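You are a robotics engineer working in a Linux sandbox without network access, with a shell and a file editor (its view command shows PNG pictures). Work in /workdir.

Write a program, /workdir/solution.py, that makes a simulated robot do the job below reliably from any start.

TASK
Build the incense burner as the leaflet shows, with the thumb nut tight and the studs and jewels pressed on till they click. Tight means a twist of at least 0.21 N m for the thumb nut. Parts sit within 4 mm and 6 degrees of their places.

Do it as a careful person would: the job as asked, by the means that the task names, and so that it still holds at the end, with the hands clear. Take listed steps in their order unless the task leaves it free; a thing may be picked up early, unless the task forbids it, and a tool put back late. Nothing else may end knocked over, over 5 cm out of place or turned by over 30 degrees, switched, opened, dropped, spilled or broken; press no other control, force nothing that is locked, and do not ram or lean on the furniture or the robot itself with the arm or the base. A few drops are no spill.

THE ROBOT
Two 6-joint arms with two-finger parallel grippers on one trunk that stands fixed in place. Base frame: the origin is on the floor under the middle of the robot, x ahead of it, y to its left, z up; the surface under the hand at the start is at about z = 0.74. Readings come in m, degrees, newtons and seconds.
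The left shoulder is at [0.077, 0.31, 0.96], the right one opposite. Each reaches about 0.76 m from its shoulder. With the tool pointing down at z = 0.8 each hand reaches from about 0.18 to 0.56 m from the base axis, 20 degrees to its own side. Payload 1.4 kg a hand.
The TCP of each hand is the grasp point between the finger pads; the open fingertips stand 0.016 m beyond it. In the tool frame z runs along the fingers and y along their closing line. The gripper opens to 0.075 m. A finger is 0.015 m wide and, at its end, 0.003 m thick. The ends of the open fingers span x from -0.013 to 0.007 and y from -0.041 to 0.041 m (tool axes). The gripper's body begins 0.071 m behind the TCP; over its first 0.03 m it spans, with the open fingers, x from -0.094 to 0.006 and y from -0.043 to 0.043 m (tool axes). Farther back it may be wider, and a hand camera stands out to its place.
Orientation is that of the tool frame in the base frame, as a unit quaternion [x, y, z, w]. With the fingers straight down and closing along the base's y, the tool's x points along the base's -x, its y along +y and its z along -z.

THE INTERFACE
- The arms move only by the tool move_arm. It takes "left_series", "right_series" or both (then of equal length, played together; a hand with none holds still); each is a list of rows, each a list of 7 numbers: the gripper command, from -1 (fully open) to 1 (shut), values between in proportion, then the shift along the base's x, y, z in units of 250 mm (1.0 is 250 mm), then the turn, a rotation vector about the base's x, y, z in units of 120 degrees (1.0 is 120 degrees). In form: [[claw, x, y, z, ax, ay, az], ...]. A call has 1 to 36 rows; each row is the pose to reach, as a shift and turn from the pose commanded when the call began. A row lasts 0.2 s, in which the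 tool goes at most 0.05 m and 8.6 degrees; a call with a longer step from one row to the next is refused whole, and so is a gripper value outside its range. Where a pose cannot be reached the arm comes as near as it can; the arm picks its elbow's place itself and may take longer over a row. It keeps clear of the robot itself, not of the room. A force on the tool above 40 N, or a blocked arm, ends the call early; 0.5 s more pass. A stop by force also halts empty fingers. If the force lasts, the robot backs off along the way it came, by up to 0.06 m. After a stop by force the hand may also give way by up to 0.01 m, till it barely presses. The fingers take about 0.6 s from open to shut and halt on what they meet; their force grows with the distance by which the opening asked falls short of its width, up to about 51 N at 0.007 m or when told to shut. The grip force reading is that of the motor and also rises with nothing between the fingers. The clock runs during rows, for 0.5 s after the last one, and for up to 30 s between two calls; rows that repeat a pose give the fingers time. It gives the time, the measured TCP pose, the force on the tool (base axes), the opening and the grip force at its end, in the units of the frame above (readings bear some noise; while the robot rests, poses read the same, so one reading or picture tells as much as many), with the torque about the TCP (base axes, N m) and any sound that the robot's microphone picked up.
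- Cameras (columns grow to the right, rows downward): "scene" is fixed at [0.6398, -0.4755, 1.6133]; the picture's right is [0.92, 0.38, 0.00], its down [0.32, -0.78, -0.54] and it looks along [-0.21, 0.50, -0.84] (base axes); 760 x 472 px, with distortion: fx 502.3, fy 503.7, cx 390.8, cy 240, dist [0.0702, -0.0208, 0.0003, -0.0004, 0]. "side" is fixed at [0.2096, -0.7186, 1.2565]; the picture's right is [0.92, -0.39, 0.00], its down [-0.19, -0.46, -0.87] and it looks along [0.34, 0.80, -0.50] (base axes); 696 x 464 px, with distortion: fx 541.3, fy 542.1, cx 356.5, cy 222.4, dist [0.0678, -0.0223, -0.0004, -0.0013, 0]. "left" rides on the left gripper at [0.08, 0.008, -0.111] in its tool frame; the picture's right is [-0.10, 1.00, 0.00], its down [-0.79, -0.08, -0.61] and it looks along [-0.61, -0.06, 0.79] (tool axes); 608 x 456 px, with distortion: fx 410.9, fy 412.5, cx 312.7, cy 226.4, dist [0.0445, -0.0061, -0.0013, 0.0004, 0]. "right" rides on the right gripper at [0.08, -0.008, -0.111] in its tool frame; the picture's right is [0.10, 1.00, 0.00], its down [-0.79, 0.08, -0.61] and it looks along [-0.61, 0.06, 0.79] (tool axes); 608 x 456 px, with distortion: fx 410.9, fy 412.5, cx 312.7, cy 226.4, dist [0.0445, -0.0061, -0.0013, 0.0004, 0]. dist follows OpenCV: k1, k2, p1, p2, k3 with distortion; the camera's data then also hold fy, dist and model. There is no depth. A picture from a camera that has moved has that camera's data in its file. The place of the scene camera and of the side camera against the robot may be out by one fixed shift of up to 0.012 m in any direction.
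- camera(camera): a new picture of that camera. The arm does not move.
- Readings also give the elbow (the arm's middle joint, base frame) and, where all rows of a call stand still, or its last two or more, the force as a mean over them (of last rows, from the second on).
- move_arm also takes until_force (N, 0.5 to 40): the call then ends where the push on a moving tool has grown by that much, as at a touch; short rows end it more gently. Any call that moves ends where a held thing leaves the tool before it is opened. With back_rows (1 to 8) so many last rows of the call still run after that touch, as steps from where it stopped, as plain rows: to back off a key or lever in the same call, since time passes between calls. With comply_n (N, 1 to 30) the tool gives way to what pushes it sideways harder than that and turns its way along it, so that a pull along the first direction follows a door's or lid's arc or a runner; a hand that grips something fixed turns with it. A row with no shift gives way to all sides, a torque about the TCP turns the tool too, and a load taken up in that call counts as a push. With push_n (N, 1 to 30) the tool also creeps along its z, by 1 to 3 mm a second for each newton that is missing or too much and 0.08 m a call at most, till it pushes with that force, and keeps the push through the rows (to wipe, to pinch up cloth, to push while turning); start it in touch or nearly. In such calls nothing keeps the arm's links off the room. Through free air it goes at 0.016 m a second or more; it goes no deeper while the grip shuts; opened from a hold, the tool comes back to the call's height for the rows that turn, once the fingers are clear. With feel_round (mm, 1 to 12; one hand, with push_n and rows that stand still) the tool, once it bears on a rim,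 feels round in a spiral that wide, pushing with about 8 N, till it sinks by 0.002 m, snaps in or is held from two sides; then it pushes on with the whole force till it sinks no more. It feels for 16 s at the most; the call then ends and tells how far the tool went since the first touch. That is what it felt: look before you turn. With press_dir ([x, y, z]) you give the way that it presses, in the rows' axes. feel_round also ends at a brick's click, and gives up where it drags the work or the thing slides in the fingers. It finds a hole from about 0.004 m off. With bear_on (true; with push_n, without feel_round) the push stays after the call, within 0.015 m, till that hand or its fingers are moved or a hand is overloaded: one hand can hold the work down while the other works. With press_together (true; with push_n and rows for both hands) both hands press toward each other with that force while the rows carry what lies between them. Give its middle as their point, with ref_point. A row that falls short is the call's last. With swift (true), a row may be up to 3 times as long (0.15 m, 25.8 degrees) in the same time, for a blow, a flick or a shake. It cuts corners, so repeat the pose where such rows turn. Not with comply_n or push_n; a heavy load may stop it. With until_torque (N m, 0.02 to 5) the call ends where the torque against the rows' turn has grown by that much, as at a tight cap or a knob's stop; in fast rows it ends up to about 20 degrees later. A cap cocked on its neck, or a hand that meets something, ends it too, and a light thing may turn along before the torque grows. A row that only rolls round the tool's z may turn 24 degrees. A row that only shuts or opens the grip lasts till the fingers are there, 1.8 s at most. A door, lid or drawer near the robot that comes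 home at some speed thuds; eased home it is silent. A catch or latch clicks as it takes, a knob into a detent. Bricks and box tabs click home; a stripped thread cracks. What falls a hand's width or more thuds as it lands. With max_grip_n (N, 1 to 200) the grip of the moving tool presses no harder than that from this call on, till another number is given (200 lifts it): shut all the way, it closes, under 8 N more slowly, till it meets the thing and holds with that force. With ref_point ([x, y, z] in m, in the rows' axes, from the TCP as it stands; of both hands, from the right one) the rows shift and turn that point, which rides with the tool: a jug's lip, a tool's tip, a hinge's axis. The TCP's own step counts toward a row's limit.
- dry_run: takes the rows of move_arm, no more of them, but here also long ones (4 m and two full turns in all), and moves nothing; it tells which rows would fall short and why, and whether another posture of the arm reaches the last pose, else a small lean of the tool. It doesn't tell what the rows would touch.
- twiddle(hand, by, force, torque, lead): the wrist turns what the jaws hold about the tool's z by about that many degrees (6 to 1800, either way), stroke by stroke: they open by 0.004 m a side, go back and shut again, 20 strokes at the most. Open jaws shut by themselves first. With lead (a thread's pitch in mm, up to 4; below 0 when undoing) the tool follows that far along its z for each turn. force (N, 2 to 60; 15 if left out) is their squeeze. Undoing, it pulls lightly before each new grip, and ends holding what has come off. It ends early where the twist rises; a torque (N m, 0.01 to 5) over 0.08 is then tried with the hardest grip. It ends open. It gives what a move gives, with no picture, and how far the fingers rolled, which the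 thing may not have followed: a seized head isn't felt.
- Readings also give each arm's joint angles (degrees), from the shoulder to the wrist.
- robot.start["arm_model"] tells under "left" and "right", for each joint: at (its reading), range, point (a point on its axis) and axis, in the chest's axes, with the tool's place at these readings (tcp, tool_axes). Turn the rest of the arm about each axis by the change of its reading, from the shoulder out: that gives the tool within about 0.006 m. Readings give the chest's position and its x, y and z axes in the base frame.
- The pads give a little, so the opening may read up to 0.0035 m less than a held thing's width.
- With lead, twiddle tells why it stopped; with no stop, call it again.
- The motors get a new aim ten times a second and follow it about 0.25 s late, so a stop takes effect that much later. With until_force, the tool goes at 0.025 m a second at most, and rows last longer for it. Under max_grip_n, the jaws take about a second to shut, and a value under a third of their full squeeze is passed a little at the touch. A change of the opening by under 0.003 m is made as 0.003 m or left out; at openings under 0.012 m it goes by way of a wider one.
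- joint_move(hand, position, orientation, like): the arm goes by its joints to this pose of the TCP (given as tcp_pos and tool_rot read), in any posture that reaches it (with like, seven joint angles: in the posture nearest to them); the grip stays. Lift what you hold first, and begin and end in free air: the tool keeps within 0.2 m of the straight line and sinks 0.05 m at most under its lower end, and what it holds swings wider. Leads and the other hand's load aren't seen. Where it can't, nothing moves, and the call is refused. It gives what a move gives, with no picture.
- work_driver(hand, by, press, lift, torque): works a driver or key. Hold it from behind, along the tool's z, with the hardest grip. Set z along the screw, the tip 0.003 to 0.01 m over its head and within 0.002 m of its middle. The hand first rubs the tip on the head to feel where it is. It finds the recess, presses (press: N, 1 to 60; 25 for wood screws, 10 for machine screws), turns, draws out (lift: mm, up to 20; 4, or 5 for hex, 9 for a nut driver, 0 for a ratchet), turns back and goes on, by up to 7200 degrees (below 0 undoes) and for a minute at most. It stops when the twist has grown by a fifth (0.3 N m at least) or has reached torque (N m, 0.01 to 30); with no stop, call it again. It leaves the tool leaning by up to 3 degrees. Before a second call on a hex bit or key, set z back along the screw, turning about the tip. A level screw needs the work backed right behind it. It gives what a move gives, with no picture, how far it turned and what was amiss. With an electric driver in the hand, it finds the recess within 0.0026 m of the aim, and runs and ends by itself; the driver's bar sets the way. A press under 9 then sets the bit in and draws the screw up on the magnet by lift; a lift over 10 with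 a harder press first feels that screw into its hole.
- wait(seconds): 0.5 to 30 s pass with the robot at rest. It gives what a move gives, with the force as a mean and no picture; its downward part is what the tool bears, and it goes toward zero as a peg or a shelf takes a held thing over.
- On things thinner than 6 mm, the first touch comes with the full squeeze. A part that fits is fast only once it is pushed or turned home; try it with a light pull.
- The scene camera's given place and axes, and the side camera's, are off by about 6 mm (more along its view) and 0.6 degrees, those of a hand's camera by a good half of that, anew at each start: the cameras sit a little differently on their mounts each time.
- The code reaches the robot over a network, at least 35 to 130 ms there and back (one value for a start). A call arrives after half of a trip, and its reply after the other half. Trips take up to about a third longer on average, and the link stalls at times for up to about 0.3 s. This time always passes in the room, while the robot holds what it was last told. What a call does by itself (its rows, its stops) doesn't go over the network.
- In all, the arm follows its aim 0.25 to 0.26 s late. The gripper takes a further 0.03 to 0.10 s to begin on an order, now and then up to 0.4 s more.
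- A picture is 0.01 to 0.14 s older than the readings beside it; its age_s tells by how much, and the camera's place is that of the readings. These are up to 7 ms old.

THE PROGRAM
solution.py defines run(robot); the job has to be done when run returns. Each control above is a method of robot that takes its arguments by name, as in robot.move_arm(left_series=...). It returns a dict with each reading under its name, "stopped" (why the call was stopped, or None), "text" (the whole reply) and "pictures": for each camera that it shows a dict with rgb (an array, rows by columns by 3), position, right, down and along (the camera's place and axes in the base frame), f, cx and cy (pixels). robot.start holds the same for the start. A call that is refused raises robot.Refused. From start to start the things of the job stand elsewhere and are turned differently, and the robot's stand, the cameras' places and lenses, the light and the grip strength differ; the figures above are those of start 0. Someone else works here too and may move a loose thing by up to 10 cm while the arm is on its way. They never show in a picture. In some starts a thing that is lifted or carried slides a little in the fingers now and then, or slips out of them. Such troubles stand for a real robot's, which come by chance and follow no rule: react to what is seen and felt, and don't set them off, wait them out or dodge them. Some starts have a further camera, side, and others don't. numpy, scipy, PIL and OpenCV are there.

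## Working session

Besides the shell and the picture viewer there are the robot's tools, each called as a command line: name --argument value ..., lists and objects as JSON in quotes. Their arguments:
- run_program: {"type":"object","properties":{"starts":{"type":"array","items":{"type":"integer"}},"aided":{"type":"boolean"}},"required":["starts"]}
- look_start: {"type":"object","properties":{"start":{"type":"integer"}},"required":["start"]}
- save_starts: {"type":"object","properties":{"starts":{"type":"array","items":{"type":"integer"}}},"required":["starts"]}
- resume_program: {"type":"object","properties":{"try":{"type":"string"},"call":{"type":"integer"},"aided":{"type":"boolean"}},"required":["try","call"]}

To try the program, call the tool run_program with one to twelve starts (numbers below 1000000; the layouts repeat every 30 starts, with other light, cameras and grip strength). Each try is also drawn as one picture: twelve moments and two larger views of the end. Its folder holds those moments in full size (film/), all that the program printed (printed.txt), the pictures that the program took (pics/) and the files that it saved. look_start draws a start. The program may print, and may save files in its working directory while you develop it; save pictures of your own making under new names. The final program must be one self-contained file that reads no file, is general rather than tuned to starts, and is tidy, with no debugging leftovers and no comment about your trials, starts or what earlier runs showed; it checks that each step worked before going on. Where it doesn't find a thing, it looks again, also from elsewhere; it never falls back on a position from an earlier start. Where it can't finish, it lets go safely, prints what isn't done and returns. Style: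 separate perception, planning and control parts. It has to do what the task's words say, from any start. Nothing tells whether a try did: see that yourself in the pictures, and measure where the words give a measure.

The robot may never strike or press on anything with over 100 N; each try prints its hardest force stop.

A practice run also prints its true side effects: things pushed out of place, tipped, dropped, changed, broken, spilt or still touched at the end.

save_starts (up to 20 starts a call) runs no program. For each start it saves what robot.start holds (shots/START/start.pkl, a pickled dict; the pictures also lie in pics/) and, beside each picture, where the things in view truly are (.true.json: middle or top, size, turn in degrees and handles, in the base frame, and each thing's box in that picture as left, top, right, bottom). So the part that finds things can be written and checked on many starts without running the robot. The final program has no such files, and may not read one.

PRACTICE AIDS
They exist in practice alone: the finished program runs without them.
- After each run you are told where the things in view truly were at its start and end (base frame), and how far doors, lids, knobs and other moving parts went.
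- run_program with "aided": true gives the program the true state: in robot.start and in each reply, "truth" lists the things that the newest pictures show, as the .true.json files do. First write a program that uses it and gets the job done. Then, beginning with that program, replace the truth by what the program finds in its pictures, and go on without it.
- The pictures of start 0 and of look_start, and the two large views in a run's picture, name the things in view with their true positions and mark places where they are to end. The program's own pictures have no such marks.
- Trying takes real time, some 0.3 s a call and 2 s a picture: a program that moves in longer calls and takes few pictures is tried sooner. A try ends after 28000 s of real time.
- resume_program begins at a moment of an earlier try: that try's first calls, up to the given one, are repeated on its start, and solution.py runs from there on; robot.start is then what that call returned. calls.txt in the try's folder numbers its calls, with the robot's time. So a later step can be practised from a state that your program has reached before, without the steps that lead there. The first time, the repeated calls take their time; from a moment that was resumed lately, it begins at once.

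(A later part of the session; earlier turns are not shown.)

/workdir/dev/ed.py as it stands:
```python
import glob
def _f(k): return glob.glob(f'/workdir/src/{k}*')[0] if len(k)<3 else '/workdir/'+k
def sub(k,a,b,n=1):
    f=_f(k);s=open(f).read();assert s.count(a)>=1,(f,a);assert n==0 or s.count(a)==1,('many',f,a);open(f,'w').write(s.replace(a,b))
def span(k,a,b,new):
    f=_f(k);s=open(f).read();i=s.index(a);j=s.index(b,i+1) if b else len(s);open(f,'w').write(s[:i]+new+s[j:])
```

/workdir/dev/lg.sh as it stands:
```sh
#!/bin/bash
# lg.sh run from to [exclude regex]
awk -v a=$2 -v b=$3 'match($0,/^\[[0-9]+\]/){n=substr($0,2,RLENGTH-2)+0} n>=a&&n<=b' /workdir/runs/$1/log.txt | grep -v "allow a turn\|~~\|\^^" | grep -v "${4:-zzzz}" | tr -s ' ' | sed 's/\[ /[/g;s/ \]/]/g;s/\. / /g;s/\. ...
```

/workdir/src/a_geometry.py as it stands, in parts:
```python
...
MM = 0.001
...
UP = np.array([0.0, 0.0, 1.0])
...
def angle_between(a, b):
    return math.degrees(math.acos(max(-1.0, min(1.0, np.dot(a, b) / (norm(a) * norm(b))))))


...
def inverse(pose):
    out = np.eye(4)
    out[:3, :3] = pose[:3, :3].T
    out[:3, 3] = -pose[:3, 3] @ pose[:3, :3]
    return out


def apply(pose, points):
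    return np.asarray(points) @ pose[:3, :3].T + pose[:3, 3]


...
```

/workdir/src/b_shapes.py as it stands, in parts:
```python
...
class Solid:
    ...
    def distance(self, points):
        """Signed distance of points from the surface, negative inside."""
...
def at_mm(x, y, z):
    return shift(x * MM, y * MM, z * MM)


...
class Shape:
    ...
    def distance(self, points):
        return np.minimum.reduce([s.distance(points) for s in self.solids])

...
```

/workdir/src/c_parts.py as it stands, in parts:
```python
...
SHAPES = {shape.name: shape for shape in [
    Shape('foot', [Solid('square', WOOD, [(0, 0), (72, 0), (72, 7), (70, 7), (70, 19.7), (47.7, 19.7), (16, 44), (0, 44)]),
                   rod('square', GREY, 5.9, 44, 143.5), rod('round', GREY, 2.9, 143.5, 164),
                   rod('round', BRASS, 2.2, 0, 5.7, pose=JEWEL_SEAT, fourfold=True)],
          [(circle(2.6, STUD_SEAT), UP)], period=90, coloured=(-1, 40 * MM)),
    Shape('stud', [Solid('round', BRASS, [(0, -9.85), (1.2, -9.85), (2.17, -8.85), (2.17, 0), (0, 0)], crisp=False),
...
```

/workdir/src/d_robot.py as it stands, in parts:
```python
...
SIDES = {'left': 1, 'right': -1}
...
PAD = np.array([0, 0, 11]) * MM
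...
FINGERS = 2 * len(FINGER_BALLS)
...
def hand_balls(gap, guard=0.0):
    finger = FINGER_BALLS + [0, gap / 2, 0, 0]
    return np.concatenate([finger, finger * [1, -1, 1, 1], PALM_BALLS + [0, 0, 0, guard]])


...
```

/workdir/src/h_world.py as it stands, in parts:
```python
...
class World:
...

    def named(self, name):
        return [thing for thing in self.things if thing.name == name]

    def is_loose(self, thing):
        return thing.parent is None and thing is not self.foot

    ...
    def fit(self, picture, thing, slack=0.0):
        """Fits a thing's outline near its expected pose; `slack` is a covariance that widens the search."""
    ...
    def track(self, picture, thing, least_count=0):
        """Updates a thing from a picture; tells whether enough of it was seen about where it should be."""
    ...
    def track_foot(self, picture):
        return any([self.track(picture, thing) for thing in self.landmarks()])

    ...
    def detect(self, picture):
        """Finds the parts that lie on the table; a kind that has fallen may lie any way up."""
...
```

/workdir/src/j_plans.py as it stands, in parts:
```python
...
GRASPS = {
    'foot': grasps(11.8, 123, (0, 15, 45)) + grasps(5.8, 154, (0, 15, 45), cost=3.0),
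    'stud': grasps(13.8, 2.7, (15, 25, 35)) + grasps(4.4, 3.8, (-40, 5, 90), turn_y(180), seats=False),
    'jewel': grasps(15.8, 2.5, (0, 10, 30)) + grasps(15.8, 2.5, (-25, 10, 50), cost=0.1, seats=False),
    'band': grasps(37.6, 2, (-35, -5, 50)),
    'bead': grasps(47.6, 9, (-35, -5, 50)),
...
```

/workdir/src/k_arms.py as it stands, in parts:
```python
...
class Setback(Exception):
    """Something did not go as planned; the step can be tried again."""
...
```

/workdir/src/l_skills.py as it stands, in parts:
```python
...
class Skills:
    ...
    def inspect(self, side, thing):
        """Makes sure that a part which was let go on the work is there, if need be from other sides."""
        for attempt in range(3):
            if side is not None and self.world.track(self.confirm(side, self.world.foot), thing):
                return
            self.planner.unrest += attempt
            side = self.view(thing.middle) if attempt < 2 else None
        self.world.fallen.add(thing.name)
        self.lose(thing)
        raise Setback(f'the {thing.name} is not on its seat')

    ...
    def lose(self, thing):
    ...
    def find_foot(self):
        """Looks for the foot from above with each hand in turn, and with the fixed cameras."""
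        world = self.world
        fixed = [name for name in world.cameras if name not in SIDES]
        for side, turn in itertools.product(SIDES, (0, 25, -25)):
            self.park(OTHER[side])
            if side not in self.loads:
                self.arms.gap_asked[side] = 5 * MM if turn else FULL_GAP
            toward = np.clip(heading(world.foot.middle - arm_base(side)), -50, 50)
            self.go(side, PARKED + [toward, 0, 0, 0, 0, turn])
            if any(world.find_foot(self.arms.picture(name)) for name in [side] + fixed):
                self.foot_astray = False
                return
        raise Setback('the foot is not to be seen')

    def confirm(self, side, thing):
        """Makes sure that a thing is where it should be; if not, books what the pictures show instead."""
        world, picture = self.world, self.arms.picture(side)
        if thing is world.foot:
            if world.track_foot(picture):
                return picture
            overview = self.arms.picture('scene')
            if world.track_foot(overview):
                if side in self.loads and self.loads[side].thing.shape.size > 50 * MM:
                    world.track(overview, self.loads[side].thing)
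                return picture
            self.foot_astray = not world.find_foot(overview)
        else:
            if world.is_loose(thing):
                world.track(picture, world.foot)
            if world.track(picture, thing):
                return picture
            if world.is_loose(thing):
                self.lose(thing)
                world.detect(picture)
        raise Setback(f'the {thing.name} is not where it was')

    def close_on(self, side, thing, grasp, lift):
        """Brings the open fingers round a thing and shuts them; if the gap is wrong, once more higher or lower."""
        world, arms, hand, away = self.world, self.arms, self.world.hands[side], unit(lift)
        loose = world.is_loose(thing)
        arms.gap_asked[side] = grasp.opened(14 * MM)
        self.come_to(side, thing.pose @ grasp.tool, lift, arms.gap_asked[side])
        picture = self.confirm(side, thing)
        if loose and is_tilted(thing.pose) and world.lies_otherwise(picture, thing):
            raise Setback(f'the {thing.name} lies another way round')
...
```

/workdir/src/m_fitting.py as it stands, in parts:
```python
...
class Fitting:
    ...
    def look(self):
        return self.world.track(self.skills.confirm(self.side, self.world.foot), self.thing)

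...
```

View /workdir/runs/035_start197/film.png

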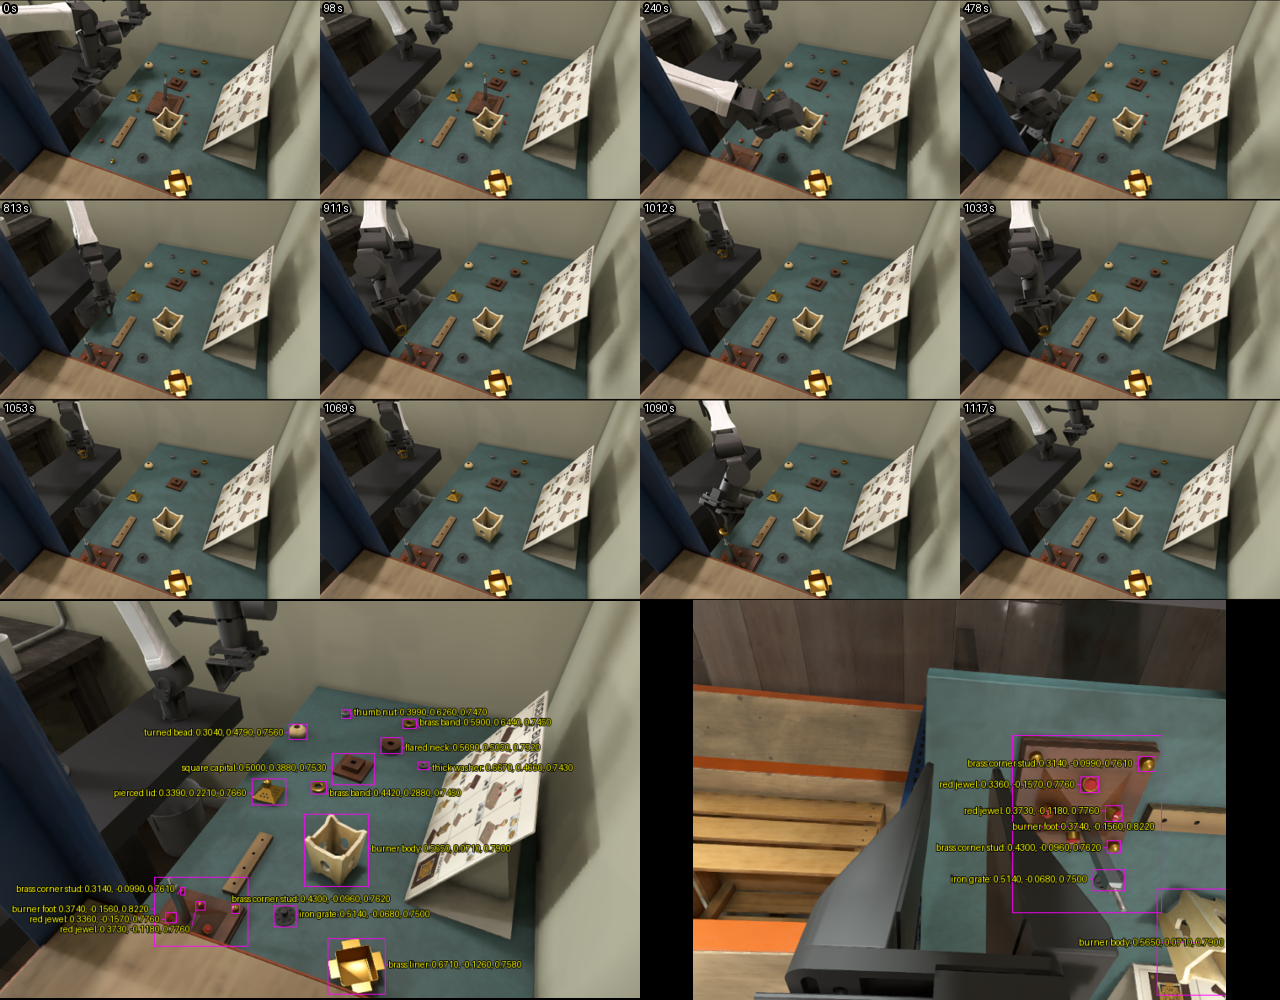

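```bash
cd /workdir && N=40 W=130 dev/lg.sh 035_start197 651 666 "lean"; python dev/v.py 4 035s197:642_foot,651_foot,653_foot,655_foot,655_band,658_foot,664_foot,664_band
```

```text
[651] fit left foot n88 sup 0.76 surprise 0.7 [0.4 1.6 -1.3 0.2 0.2 0.1]
[651] fit left band n214 sup 0.70 surprise 0.6 [-0.2 -0 -0 -0 -0.1 -0]
[651] look band AT [-0.5 -1.1 -7.4 -0.1 -0.4 0] F [-0.2, -0.4, 1.0]
[652] nudge l [-0.6 -1.1 86] -> [0.1 -1.2 3.6 -0.5 -0.5 -0] F [-0.2, 0.9, 0.8]
[653] fit left foot n155 sup 0.73 surprise 1.4 [0.2 0.1 1.4 0.1 0.2 -0.4]
[653] fit left band n176 sup 0.63 surprise 0.8 [0.1 0.1 -0.1 -0.1 -0.1 0]
[653] fit left band n178 sup 0.65 surprise 0.5 [0.5 -0.1 -0.2 -0.6 -0.8 0]
[653] look band AT [-0.1 -1.3 -91.2 -0.6 -0.7 -0] F [-0.2, 0.9, 0.8]
[654] nudge l [-0.4 -1.2 11.2] -> [1.8 -3.7 10 -0.7 -1.1 0.1] F [-2.9, 4.1, 3.5]
[655] fit left foot n151 sup 0.72 surprise 2.5 [1.4 -2.1 0.1 0.1 0.1 -0.2]
[655] fit left band n174 sup 0.63 surprise 0.8 [0.1 0.1 -0.1 -0.1 -0.1 -0]
[655] fit left band n176 sup 0.64 surprise 0.4 [0.5 -0.2 -0.1 -0.5 -0.6 -0]
[655] look band AT [0.8 -1.8 -92.5 -0.8 -1.2 -0] F [-2.9, 4.1, 3.5]
[656] rub band AT [3.6 -5.2 -93.6 -1.3 -1.5 0] F [-1.5, 0.6, 3.6]
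[657] nudge l [3.1 -4.8 8.6] -> [2.4 -4.6 8 -1.2 -1.1 0.1] F [-1.7, 2.4, 4.3]
[658] fit left foot n150 sup 0.63 surprise 2.5 [1.3 -2.9 -0.1 -0.2 0 -0.3]
[658] fit left foot n158 sup 0.71 surprise 1.4 [3.5 -4.1 -0.8 0.1 0.3 0.3]
[658] fit left band n177 sup 0.65 surprise 0.5 [0.1 0 -0.1 -0 -0.1 0]
[658] fit left band n175 sup 0.67 surprise 0.3 [0.3 -0.1 -0.2 -0.2 -0.3 0]
[658] look band AT [1.6 -2.3 -94.3 -0.9 -1.1 0] F [-1.7, 2.4, 4.3]
[659] rub band AT [2.7 -3.2 -94.4 -1.2 -1 -0] F [-1.3, 0.6, 4.8]
[660] nudge l [2.4 -2.9 7.9] -> [2.3 -2.7 7.5 -1 -1 0.1] F [-2.4, 4.3, 5.3]
[661] fit left foot n157 sup 0.64 surprise 3.5 [3 -2.1 -0.7 0 -0.2 0.9]
[661] fit left foot n159 sup 0.70 surprise 1.6 [3.5 -2.2 -0.9 0.5 0.2 0.7]
[661] fit left band n174 sup 0.68 surprise 0.4 [0 0.1 -0.1 -0 -0 0]
[661] fit left band n175 sup 0.67 surprise 0.2 [0 0.1 -0.1 -0 -0.1 0]
[661] look band AT [-0.1 -1 -94.2 -1 -0.7 0] F [-2.4, 4.3, 5.3]
[662] rub band AT [0.2 -4 -94.6 -1.4 -0.9 0] F [-3.0, 4.1, 3.3]
[663] nudge l [-0 -3.5 7.7] -> [2.4 -4.6 7.9 -1.1 -0.4 -0] F [-2.5, 3.1, 5.3]
[664] fit left foot n158 sup 0.65 surprise 4.5 [2.7 -4.1 -0.4 -0.1 -0 0.5]
[664] fit left foot n160 sup 0.71 surprise 1.6 [3.8 -4.5 -0.9 0.3 0.2 0.8]
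[664] fit left band n177 sup 0.67 surprise 0.5 [0 0.1 -0.1 -0 -0 0]
[664] fit left band n175 sup 0.68 surprise 0.2 [0.2 -0 -0.1 -0.1 -0.2 0]
[664] look band AT [-1.4 -0.2 -93.5 -1.4 -0.6 0] F [-2.5, 3.1, 5.3]
[665] rub band AT [-0.4 -1.6 -93.6 -1.8 -0.9 0] F [-0.8, -1.6, 6.2]
[665] ## SETBACK the band does not go down
[666] ## lay band left [433 278 758] lie 0
```

View /workdir/dev/v.png

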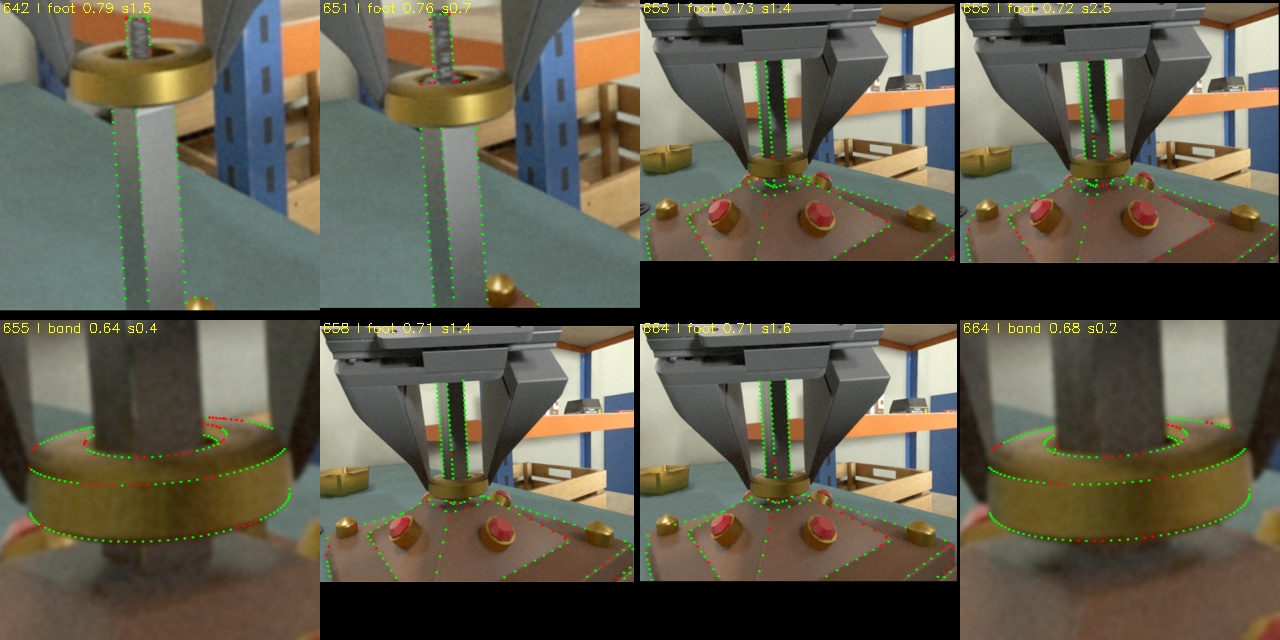

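```bash
cd /workdir && sed -n 100,163p src/d_robot.py; python - <<'E'
import sys;sys.path.insert(0,'/workdir/dev')
from load import *
print('PAD',PAD/MM)
for g in GRASPS['band'][-5:]:
  for h in (0,7):
    tool=at_mm(0,0,44+h)@g.tool
    top=apply(inverse(tool),np.array([0,0,.164]))
    b=hand_balls(g.width)
    d=SHAPES['foot'].distance(apply(tool,b[:,:3]))-b[:,3]
    print(round(angle_between(-tool[:3,2],UP)),h,top/MM,d[FINGERS:].min()/MM,b[FINGERS+d[FINGERS:].argmin()]/MM)
E
```

```text
    return joints + np.degrees(torques / JOINT_STIFFNESS) + JOINT_SAG * torques


def gravity_torques(side, joints):
    tool, points, axes = arm_chain(side, joints)
    centres = np.array([points[0], (points[1] + points[2]) / 2, (points[2] + points[3]) / 2, points[4],
                        apply(tool, [-0.044, 0, -0.136]), apply(tool, [-0.024, 0, -0.076])])
    weights = np.outer(LINK_MASSES, -9.81 * UP)
    return np.array([axes[j] @ np.cross(centres[j:] - points[j], weights[j:]).sum(0) for j in range(6)])


def _finger_balls():
    balls = []
    for z, back in ((14.8, -4.5), (11, -8), (6.5, -12), (1, -16.5), (-6, -22), (-15, -31), (-27, -46), (-43, -66),
                    (-59, -85)):
        radius = np.interp(-z, [-16, 11, 43, 59], [1.3, 3.75, 10.3, 12])
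        count = math.ceil((6.4 - radius - back) / (1.3 * radius + 2)) + 1
        balls += [(x, radius, z, radius) for x in np.linspace(6.4 - radius, back, count)]
    return np.array(balls) * MM


# The hand as balls (x, y, z, radius): one finger, then its rail, motor, and camera on its stalk.
FINGER_BALLS = _finger_balls()
FINGERS = 2 * len(FINGER_BALLS)
PALM_BALLS = np.array([(x, y, -87, 17) for x in (-10, -33, -56, -79) for y in (-33, -11, 11, 33)]
                      + [(-44, 0, z, 35) for z in (-125, -160)]
                      + [(12, 0, -148, 11), (34, 0, -141, 11), (56, 0, -134, 11), (86, 0, -121, 28)]) * MM


def hand_balls(gap, guard=0.0):
    finger = FINGER_BALLS + [0, gap / 2, 0, 0]
    return np.concatenate([finger, finger * [1, -1, 1, 1], PALM_BALLS + [0, 0, 0, guard]])


def link_balls(points, axes):
    """Balls round the elbow, the forearm, the wrist and the motor that stands out from it."""
    centres = np.concatenate([np.linspace(points[2], points[3], 6), np.linspace(points[3], points[4], 3)[1:],
                              [points[4] + 0.067 * axes[4]]])
    return np.column_stack([centres, np.full(len(centres), 0.045)])


def carried(pose, balls):
    return np.column_stack([apply(pose, balls[:, :3]), balls[:, 3]])


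def arm_balls(side, joints, gap):
    tool, points, axes = arm_chain(side, joints)
    return np.concatenate([carried(tool, hand_balls(gap)), link_balls(points, axes)])


def body_distance(points):
    """From the robot's platform and shoulders."""
    (x, y, z), base = points.T, arm_base('left')
    platform = np.hypot(np.maximum(x - 0.146, 0), np.maximum(np.abs(z - 0.835) - 0.025, 0))
    shoulders = np.maximum(np.hypot(x - base[0], np.abs(y) - base[1]), z - base[2]) - 0.045
    return np.minimum(platform, shoulders)


def body_room(side, joints, gap):
    """How much nearer to its own body the robot would let an arm's aim come."""
    balls = arm_balls(side, joints, gap)
    return (body_distance(balls[:, :3]) - balls[:, 3]).min() - BODY_GUARD


PAD [ 0.  0. 11.]
30 0 [-54.96   0.   -84.19] -8.1712756471074 [-56. -11. -87.  17.]
30 7 [-51.46   0.   -78.13] -4.029702320440703 [-56. -11. -87.  17.]
35 0 [-62.93   0.   -78.88] -4.23803796925616 [-56. -11. -87.  17.]
35 7 [-58.92   0.   -73.14] -1.2517634617056836 [-56. -11. -87.  17.]
40 0 [-70.44   0.   -72.95] 1.930855928630959 [-79. -11. -87.  17.]
40 7 [-65.94   0.   -67.58] 5.711300879946704 [-56. -11. -87.  17.]
45 0 [-77.44   0.   -66.44] 4.358855555618674 [-79. -11. -87.  17.]
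45 7 [-72.49   0.   -61.49] 10.145424212728738 [-79. -11. -87.  17.]
50 0 [-83.89   0.   -59.39] 11.017239938237985 [-79. -11. -87.  17.]
50 7 [-78.53   0.   -54.89] 14.794702436274912 [-79. -11. -87.  17.]
```

```bash
cd /workdir && ls shots/*/pics/*side*.png 2>/dev/null | wc -l; python - <<'E'
import pickle,glob
print(sum('side' in pickle.load(open(f,'rb'))['pictures'] for f in glob.glob('/workdir/shots/*/start.pkl')))
E
PYTHONPATH=dev python - <<'E'
from ed import *
sub('d','''# The hand as balls (x, y, z, radius): one finger, then its rail, motor, and camera on its stalk.''','''# The hand as balls (x, y, z, radius): one finger, then its rail, racks, motor, and camera on its stalk.''')
sub('d','''                      + [(-44, 0, z, 35) for z in (-125, -160)]''','''                      + [(-72, y, -72, 12) for y in (-14, 0, 14)] + [(-44, 0, z, 35) for z in (-125, -160)]''')
span('l','    def confirm(self, side, thing):','    def close_on(','''    def confirm_foot(self, side):
        """Makes sure that the foot is where it should be, as far as this hand's camera or a fixed one can tell."""
        world, picture, overviews = self.world, self.arms.picture(side), []
        if world.track_foot(picture):
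            return picture
        for overview in map(self.arms.picture, world.fixed_cameras()):
            if world.track_foot(overview):
                if side in self.loads and self.loads[side].thing.shape.size > 50 * MM:
                    world.track(overview, self.loads[side].thing)
                return picture
            overviews.append(overview)
        if not any(map(world.find_foot, overviews)):
            glimpse = world.fit(picture, world.foot)
            if glimpse is None or glimpse.count < 40:
                return picture
            self.foot_astray = True
        raise Setback('the foot is not where it was')

    def confirm(self, side, thing):
        """Makes sure that a thing is where it should be; if not, books what the picture shows instead."""
        world = self.world
        if thing is world.foot:
            return self.confirm_foot(side)
        picture = self.arms.picture(side)
        if world.is_loose(thing):
            world.track(picture, world.foot)
        if world.track(picture, thing):
            return picture
        if world.is_loose(thing):
            self.lose(thing)
            world.detect(picture)
        raise Setback(f'the {thing.name} is not where it was')

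''')
sub('l','''        fixed = [name for name in world.cameras if name not in SIDES]
''','')
sub('l','for name in [side] + fixed)','for name in [side] + world.fixed_cameras())')
sub('l','self.confirm(side, self.world.foot)','self.confirm_foot(side)')
sub('m','self.skills.confirm(self.side, self.world.foot)','self.skills.confirm_foot(self.side)',0)
sub('h','''    def named(self, name):
''','''    def fixed_cameras(self):
        return sorted(set(self.cameras) - set(SIDES))

    def named(self, name):
''')
E
N=26 W=150 dev/lg.sh 035_start181 91 108 "lean\|None"; grep -h "## fit \(band\|bead\|neck\|capital\|washer\)" runs/03[45]*/log.txt | awk '{print $4,$9}' | sort | awk '{a[$1]=a[$1]" "$2} END{for(k in a)print k,a[k]}'
```

```text
30
30
[92] fit right foot n159 sup 0.24 surprise 2.7 [0 0.6 -0.7 -0.1 -0.1 -0.1]
[92] fit right foot n114 sup 0.54 surprise 2.9 [-16.7 -1.2 -12.3 -0.9 7.1 -1]
[92] fit right foot n114 sup 0.54 surprise 2.9 [-16.7 -1.2 -12.3 -0.9 7.1 -1]
[92] ## lay foot right [370 24 879] lie 0
[94] fit right foot n167 sup 0.26 surprise 2.0 [-0.4 -0.3 0.4 -0 0.3 -0.1]
[94] fit right foot n136 sup 0.48 surprise 2.3 [0 -4.2 -18 -1.7 -0.8 -0.4]
[95] nudge r [7 -3.2 65.9] -> [-2.2 1.3 25.6 2.4 -0.9 0.6] F [0.2, -1.7, 5.9]
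[96] fit right foot n162 sup 0.14 surprise 3.3 [-0.9 -0 -0.3 0.2 -0.1 -0.1]
[96] fit right foot n64 sup 0.55 surprise 2.4 [-1.5 -41.4 -3.7 -18.2 0.6 -0.7]
[97] nudge r [-2.2 1.3 32.6] -> [2.2 6.5 30.9 3.3 -1.6 -0.5] F [-5.3, -8.7, 13.2]
[98] fit right foot n165 sup 0.11 surprise 3.7 [-0.9 0.1 0.4 0.1 -0.1 0.2]
[98] fit right foot n171 sup 0.28 surprise 2.1 [-4.1 -2.6 3.3 -0.4 2 -2.8]
[99] nudge r [2.2 6.5 30.9] -> [8.1 12.5 30 3.8 -2.1 0.2] F [-5.5, -7.4, 22.3]
[99] ## SETBACK the foot does not get down to the table
[101] gap r 21.8 -> 21.8 0.1
[105] fit left foot n480 sup 0.72 surprise 1.1 [10.6 5.2 -0.9 0.1 0.1 3.5]
[105] fit left foot n328 sup 0.12 surprise 2.6 [10.7 27.3 0.2 0 -0.1 -6]
[105] ## move stud right cost 4.8 tilt 0 [411 -429 749] to [426 92 760]
[108] fit right stud n171 sup 0.69 surprise 1.1 [0 -1.4 0.7 0.8 0.1 0.5]
[108] fit right stud n171 sup 0.71 surprise 1.1 [-0.3 -1.6 0.9 2.3 0.6 1.6]
[108] fit right stud n171 sup 0.70 surprise 0.7 [-0.1 -0.1 0.1 0.4 -0 0.2]
capital  10 10 10 10 15 15 15 15 15 15 19 20 20 20 24 30 31 35 35 5 5
washer  13 13 24 26 3 3 3 3 3 31 4 4 4 4 4 45 46 8 8 9
bead  -15 -15 -15 -15 -15 -16 -16 -16 -16 -16 -16 -16 -16 -16 -16 -16 -16 -20 34 49
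neck  10 10 10 10 20 25 25 25 25 25 30 35 4 4 46 46 46 5 5 5 5 5 5
band  -1 -15 -20 -20 -20 -20 -20 -20 -20 -21 -21 -21 -21 -21 -21 -21 -21 -25 -25 -25 -26 15 15 19 19 19 24 24 25 29 34 4 4 40 45 45 45 45 45 45 45 45 45 45 45 45 45 45 45 45 45 45 45 45 45 45 5 9 9 9
```

```bash
cd /workdir && ls && wc -l src/*.py && cat dev/build.sh && cat dev/x7.py | head -40
```

```text
__pycache__
dev
pics
runs
shots
solution.py
src
start0
   145 src/a_geometry.py
   202 src/b_shapes.py
    44 src/c_parts.py
   163 src/d_robot.py
   255 src/e_picture.py
   176 src/f_detect.py
   147 src/g_belief.py
   350 src/h_world.py
   143 src/i_routes.py
   349 src/j_plans.py
   174 src/k_arms.py
   312 src/l_skills.py
   379 src/m_fitting.py
   254 src/n_job.py
  3093 total
#!/bin/sh
cd /workdir && cat src/*.py dev/hooks.py "$@" > solution.py && python -m py_compile solution.py
Job.MOVES_PER_CHORE=20
def experiment(robot):
    if robot.start['t']>1: job=resume(robot)[0]
    else: job=Job(robot);job.skills.survey()
    while True:
        try: job.build();say('ALL DONE');break
        except Setback as e:
            if LEAFLET[0].name in('stud','jewel') and LEAFLET[0].name in str(e).split(':')[0]: say('SKIP');del LEAFLET[0]
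            else: say('GAVE UP');break
    job.withdraw();checkpoint((job,),'end')
```

```bash
cd /workdir && cat src/n_job.py
```

```text
# =============================================================================
# The job
# =============================================================================

ROD_TOP, THREAD_TOP = 143.5, 164


class Step:
    """A line of the leaflet: parts of one kind go to these places on another part. Lengths are millimetres."""

    def __init__(self, name, base, places, rise, gate, play, force=0, fitting=Fitting):
        self.name, self.base, self.places, self.fitting = name, base, places, fitting
        self.measures = rise * MM, gate * MM, play * MM, force

    def seats(self, world):
        """A part that lies loose on another is aimed halfway between that one's axis and the foot's."""
        base = world.named(self.base)[0]
        to_axis = (world.foot.pose - base.pose)[:2, 3] @ base.pose[:2, :2] * (self.fitting is Placing)
        return [Seat(self.name, base, shift(*to_axis / 2) @ place, *self.measures) for place in self.places]


def on_rod(name, height, top=ROD_TOP, force=0, fitting=Fitting):
    return Step(name, 'foot', [at_mm(0, 0, height)], THREAD_TOP + 14 - height, top - height, 0.5, force, fitting)


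CAPITAL, NUT = on_rod('capital', 119.7, ROD_TOP, 22), on_rod('nut', 151.7, THREAD_TOP, 22, ScrewFitting)
LEAFLET = [
    Step('stud', 'foot', [q @ STUD_SEAT for q in QUARTERS], 25, 9.9, 0.3, 32, StudFitting),
    Step('jewel', 'foot', [q @ JEWEL_SEAT for q in QUARTERS], 22, 6.4, 0.3, 32, JewelFitting),
    on_rod('band', 44), on_rod('bead', 54), on_rod('band', 86), on_rod('neck', 96), CAPITAL,
    on_rod('washer', 145.7, THREAD_TOP), NUT,
    Step('body', 'capital', [at_mm(0, 0, 10)], 50, 16, 1.2),
    Step('liner', 'body', [at_mm(0, 0, 56.3)], 58, 8, 5.5, fitting=Placing),
    Step('grate', 'liner', [at_mm(0, 0, 3.6)], 55, 25, 3.6, fitting=Placing),
    Step('lid', 'liner', [at_mm(0, 0, 28.4)], 30, 7.6, 2.2, fitting=Placing),
]


class Job:
    MOVES_PER_CHORE = 30
    MOST_REWORKS = 4
    MOST_ASIDE, MOST_ASKEW = 2.5 * MM, math.radians(2.7)

    def __init__(self, robot):
        self.skills = Skills(robot)
        self.world, self.planner = self.skills.world, self.skills.planner
        self.site, self.nut_tight, self.reworks = None, False, collections.Counter()
        self.latest, self.hemmed_in, self.doubted = None, set(), set()

    def picks(self, thing):
        return [pick for pick in self.planner.picks(thing) if pick.side in self.skills.free_sides()]

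    def bring(self, side, seats):
        """Gets a held part into a hand that reaches one of the seats; gives that hand, the seat and the setting."""
        skills, planner = self.skills, self.planner
        load = skills.loads[side]
        setting = cheapest(planner.setting(load.thing, side, load.grasp, seat).then(0, seat=seat) for seat in seats)
        if setting:
            return setting.then(0, side=side)
        meeting = cheapest(planner.meeting(load.thing, side, load.grasp, seat) for seat in seats[:4] if load.tries < 5)
        if not meeting:
            return Option()
        skills.pass_over(side, meeting)
        load = skills.loads[OTHER[side]]
        return cheapest(planner.setting(load.thing, OTHER[side], load.grasp, seat).then(0, seat=seat, side=OTHER[side])
                        for seat in seats)

    def put_aside(self, side, seats=()):
        load, planner = self.skills.loads[side], self.planner
        keep_clear = [] if self.site is None else [Thing(self.world.foot.shape, self.site)]
        if load.thing is self.world.foot:
            spots = [self.site[:3, 3] * [1, 1, 0]]
            seats = seats or planner.table_seats(load.thing, spots)[:1]
        else:
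            spots = planner.free_spots(load.thing, [side], keep_clear)
        setting = self.bring(side, seats) or self.bring(side, planner.table_seats(load.thing, spots))
        if not setting:
            stop = planner.makeshift(load.thing, side, load.grasp, spots)
            setting = stop and self.bring(side, [stop.seat])
            self.world.fallen.add(load.thing.name)
        if not setting:
            raise Setback(f'there is no room to put the {load.thing.name} down')
        self.skills.lay_down(setting.side, setting)

    def move(self, option, what):
        if not option:
            raise Setback(f'the {what} cannot be taken')
        self.skills.pick(option.side, option.thing, option.grasp)
        if option.seat.base is None:
            self.put_aside(option.side, [option.seat])

    def clear_away(self, thing, *keep_clear):
        planner, picks = self.planner, self.picks(thing)
        spots = planner.free_spots(thing, [cheapest(picks).side], keep_clear, 3) if picks else []
        option = cheapest(planner.carry(picks, seat) for seat in planner.table_seats(thing, spots))
        if not option:
            self.hemmed_in.add(thing)
        self.move(option, thing.name)

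    def make_room(self, thing):
        """Moves away whatever lies nearest to a part that no hand gets at."""
        self.hemmed_in.add(thing)
        gaps = {other: norm((other.middle - thing.middle)[:2]) - other.shape.size for other in self.world.things
                if other.parent is None and other.name in GRASPS and other not in self.hemmed_in}
        if min(gaps.values(), default=math.inf) > 0.15:
            raise Setback(f'no hand gets at the {thing.name}')
        nearest = min(gaps, key=gaps.get)
        if nearest is self.world.foot:
            self.place_foot()
        else:
            self.clear_away(nearest, Thing(nearest.shape, nearest.pose), Thing(self.world.foot.shape, shift(*thing.middle)))

    def place_foot(self, spins=None):
        """Stands the foot where both arms can work on it, once the parts that lie there are out of the way."""
        planner, foot = self.planner, self.world.foot
        site = planner.site(foot, self.hemmed_in)
        if not site:
            self.hemmed_in.clear()
            raise Setback('there is no room for the foot')
        self.site = site.pose
        for thing in site.in_the_way:
            self.clear_away(thing, Thing(foot.shape, site.pose))
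        seat = Seat('foot', None, foot.shape.alike(site.pose, foot.pose), 2 * HOVER, spins=spins)
        self.move(planner.carry(self.picks(foot), seat), 'foot')

    def turn_foot(self, seats):
        foot = self.world.foot
        standing, spins = foot.local, []
        for spin in QUARTERS[1:]:
            foot.local = standing @ spin
            spins += [spin] if any(map(self.planner.reaches, seats)) else []
        foot.local = standing
        self.place_foot(spins)

    def fetch(self, name, seats):
        planner = self.planner
        things = [thing for thing in self.world.named(name) if self.world.is_loose(thing)]
        if not things:
            return self.skills.search(name, seats if name in self.world.fallen else ())
        thing, picks = min(((thing, self.picks(thing)) for thing in things), key=lambda entry: cheapest(entry[1]).cost)
        option = cheapest(planner.straight(picks, seat) for seat in seats)
        if option.cost > 2 * STRAINED:
            option = cheapest([option, planner.relay(thing, picks, seats[0]).then(-STRAINED / 2)])
        option = option or planner.righting(thing, picks).then(0, seat=seats[0])
        if option:
            return self.move(option, name)
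        self.doubted ^= {name}
        if name not in self.doubted:
            return self.make_room(thing)
        self.skills.lose(thing)
        return self.skills.search(name)

    def advance(self, step, seats):
        """Makes the next move toward filling one of the seats."""
        skills = self.skills
        for side, load in list(skills.loads.items()):
            if load.thing.name != step.name or load.tries >= step.fitting.TRIES_PER_GRIP:
                self.put_aside(side)
        if self.site is None or (step.base == 'foot' and norm((self.world.foot.pose - self.site)[:3, 3]) > 0.03):
            self.place_foot()
        handy = list(filter(self.planner.reaches, seats))
        if not handy and len(step.places) > 1:
            return self.turn_foot(seats)
        if not skills.loads:
            self.fetch(step.name, handy or seats)
        for side in list(skills.loads):
            setting = self.bring(side, handy or seats)
            if not setting:
                return self.put_aside(side)
            self.latest = skills.loads[setting.side].thing
            step.fitting(skills, setting.side, setting.seat, setting).run()
        return None

    def occupant(self, seat):
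        return next((thing for thing in self.world.named(seat.name)
                     if thing.parent is seat.base and norm(seat.error(thing)[:3]) < 15 * MM), None)

    def unclicked(self):
        return [thing for step in LEAFLET if issubclass(step.fitting, PressFitting) for thing in self.world.named(step.name)
                if thing.parent is self.world.foot and thing not in self.world.clicked]

    def rework(self, kind, seat):
        self.reworks[self.occupant(seat)] += 1
        kind(self.skills, self.occupant(seat), seat).run()

    def tighten(self, seat):
        Tightening(self.skills, self.occupant(seat), seat).run()
        self.nut_tight = True

    def sits_amiss(self, thing, seat):
        error = seat.error(thing)
        return norm(error[:3]) > self.MOST_ASIDE or norm(error[3:]) > self.MOST_ASKEW

    def chores(self):
        """Yields what is still to be done, in the leaflet's order: words for it, a method and its arguments."""
        for step in LEAFLET:
            seats = step.seats(self.world)
            for seat, thing in zip(seats, map(self.occupant, seats)):
                if thing is not None and self.reworks[thing] < self.MOST_REWORKS:
                    if thing in self.unclicked():
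                        yield f'press a {step.name} home', self.rework, (Pressing, seat)
                    elif thing is self.latest and step.base != 'foot' and self.sits_amiss(thing, seat):
                        yield f'set the {step.name} right', self.rework, (Lifting, seat)
            empty = [seat for seat in seats if self.occupant(seat) is None]
            if empty:
                yield f'fit {len(empty)} more {step.name}', self.advance, (step, empty)
            if step is NUT:
                if not self.nut_tight:
                    yield 'tighten the nut', self.tighten, seats
                seat, = CAPITAL.seats(self.world)
                capital = self.occupant(seat)
                if (abs(seat.error(capital)[5]) > self.MOST_ASKEW and self.world.riders(capital) == [capital]
                        and self.reworks[capital] < self.MOST_REWORKS):
                    yield 'square up the capital', self.rework, (Squaring, seat)

    def build(self):
        """Works through the chores; after a setback it clears up and goes about the chore another way."""
        moves, setbacks, trouble = collections.Counter(), collections.Counter(), 'it takes too many moves'
        for words in iter(lambda: next(self.chores(), [None])[0], None):
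            if moves[words] == self.MOVES_PER_CHORE:
                raise Setback(f'could not {words}: {trouble}')
            self.planner.unrest = min(0.1 * moves[words] + 0.4 * setbacks[words], 4.0)
            moves[words] += 1
            try:
                self.skills.recover()
                for _, method, arguments in itertools.islice(self.chores(), 1):
                    method(*arguments)
            except Exception as setback:  # a computation that fails is one more setback
                setbacks[words] += 1
                trouble = setback

    def withdraw(self):
        """Puts down whatever is still held, and takes the hands clear of the work."""
        for _ in range(5):
            try:
                self.skills.recover()
                for side in list(self.skills.loads):
                    self.put_aside(side)
                for side in SIDES:
                    self.skills.park(side)
                return
            except Setback:
                self.planner.unrest += 0.4


def run(robot):
    job = Job(robot)
    try:
        job.skills.survey()
        job.build()
        print('The incense burner is built.', *(f'One {thing.name} has not clicked.' for thing in job.unclicked()))
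    except Setback as setback:
        print(f'The incense burner is not finished from this step of the leaflet on: {setback}.')
    job.withdraw()
```

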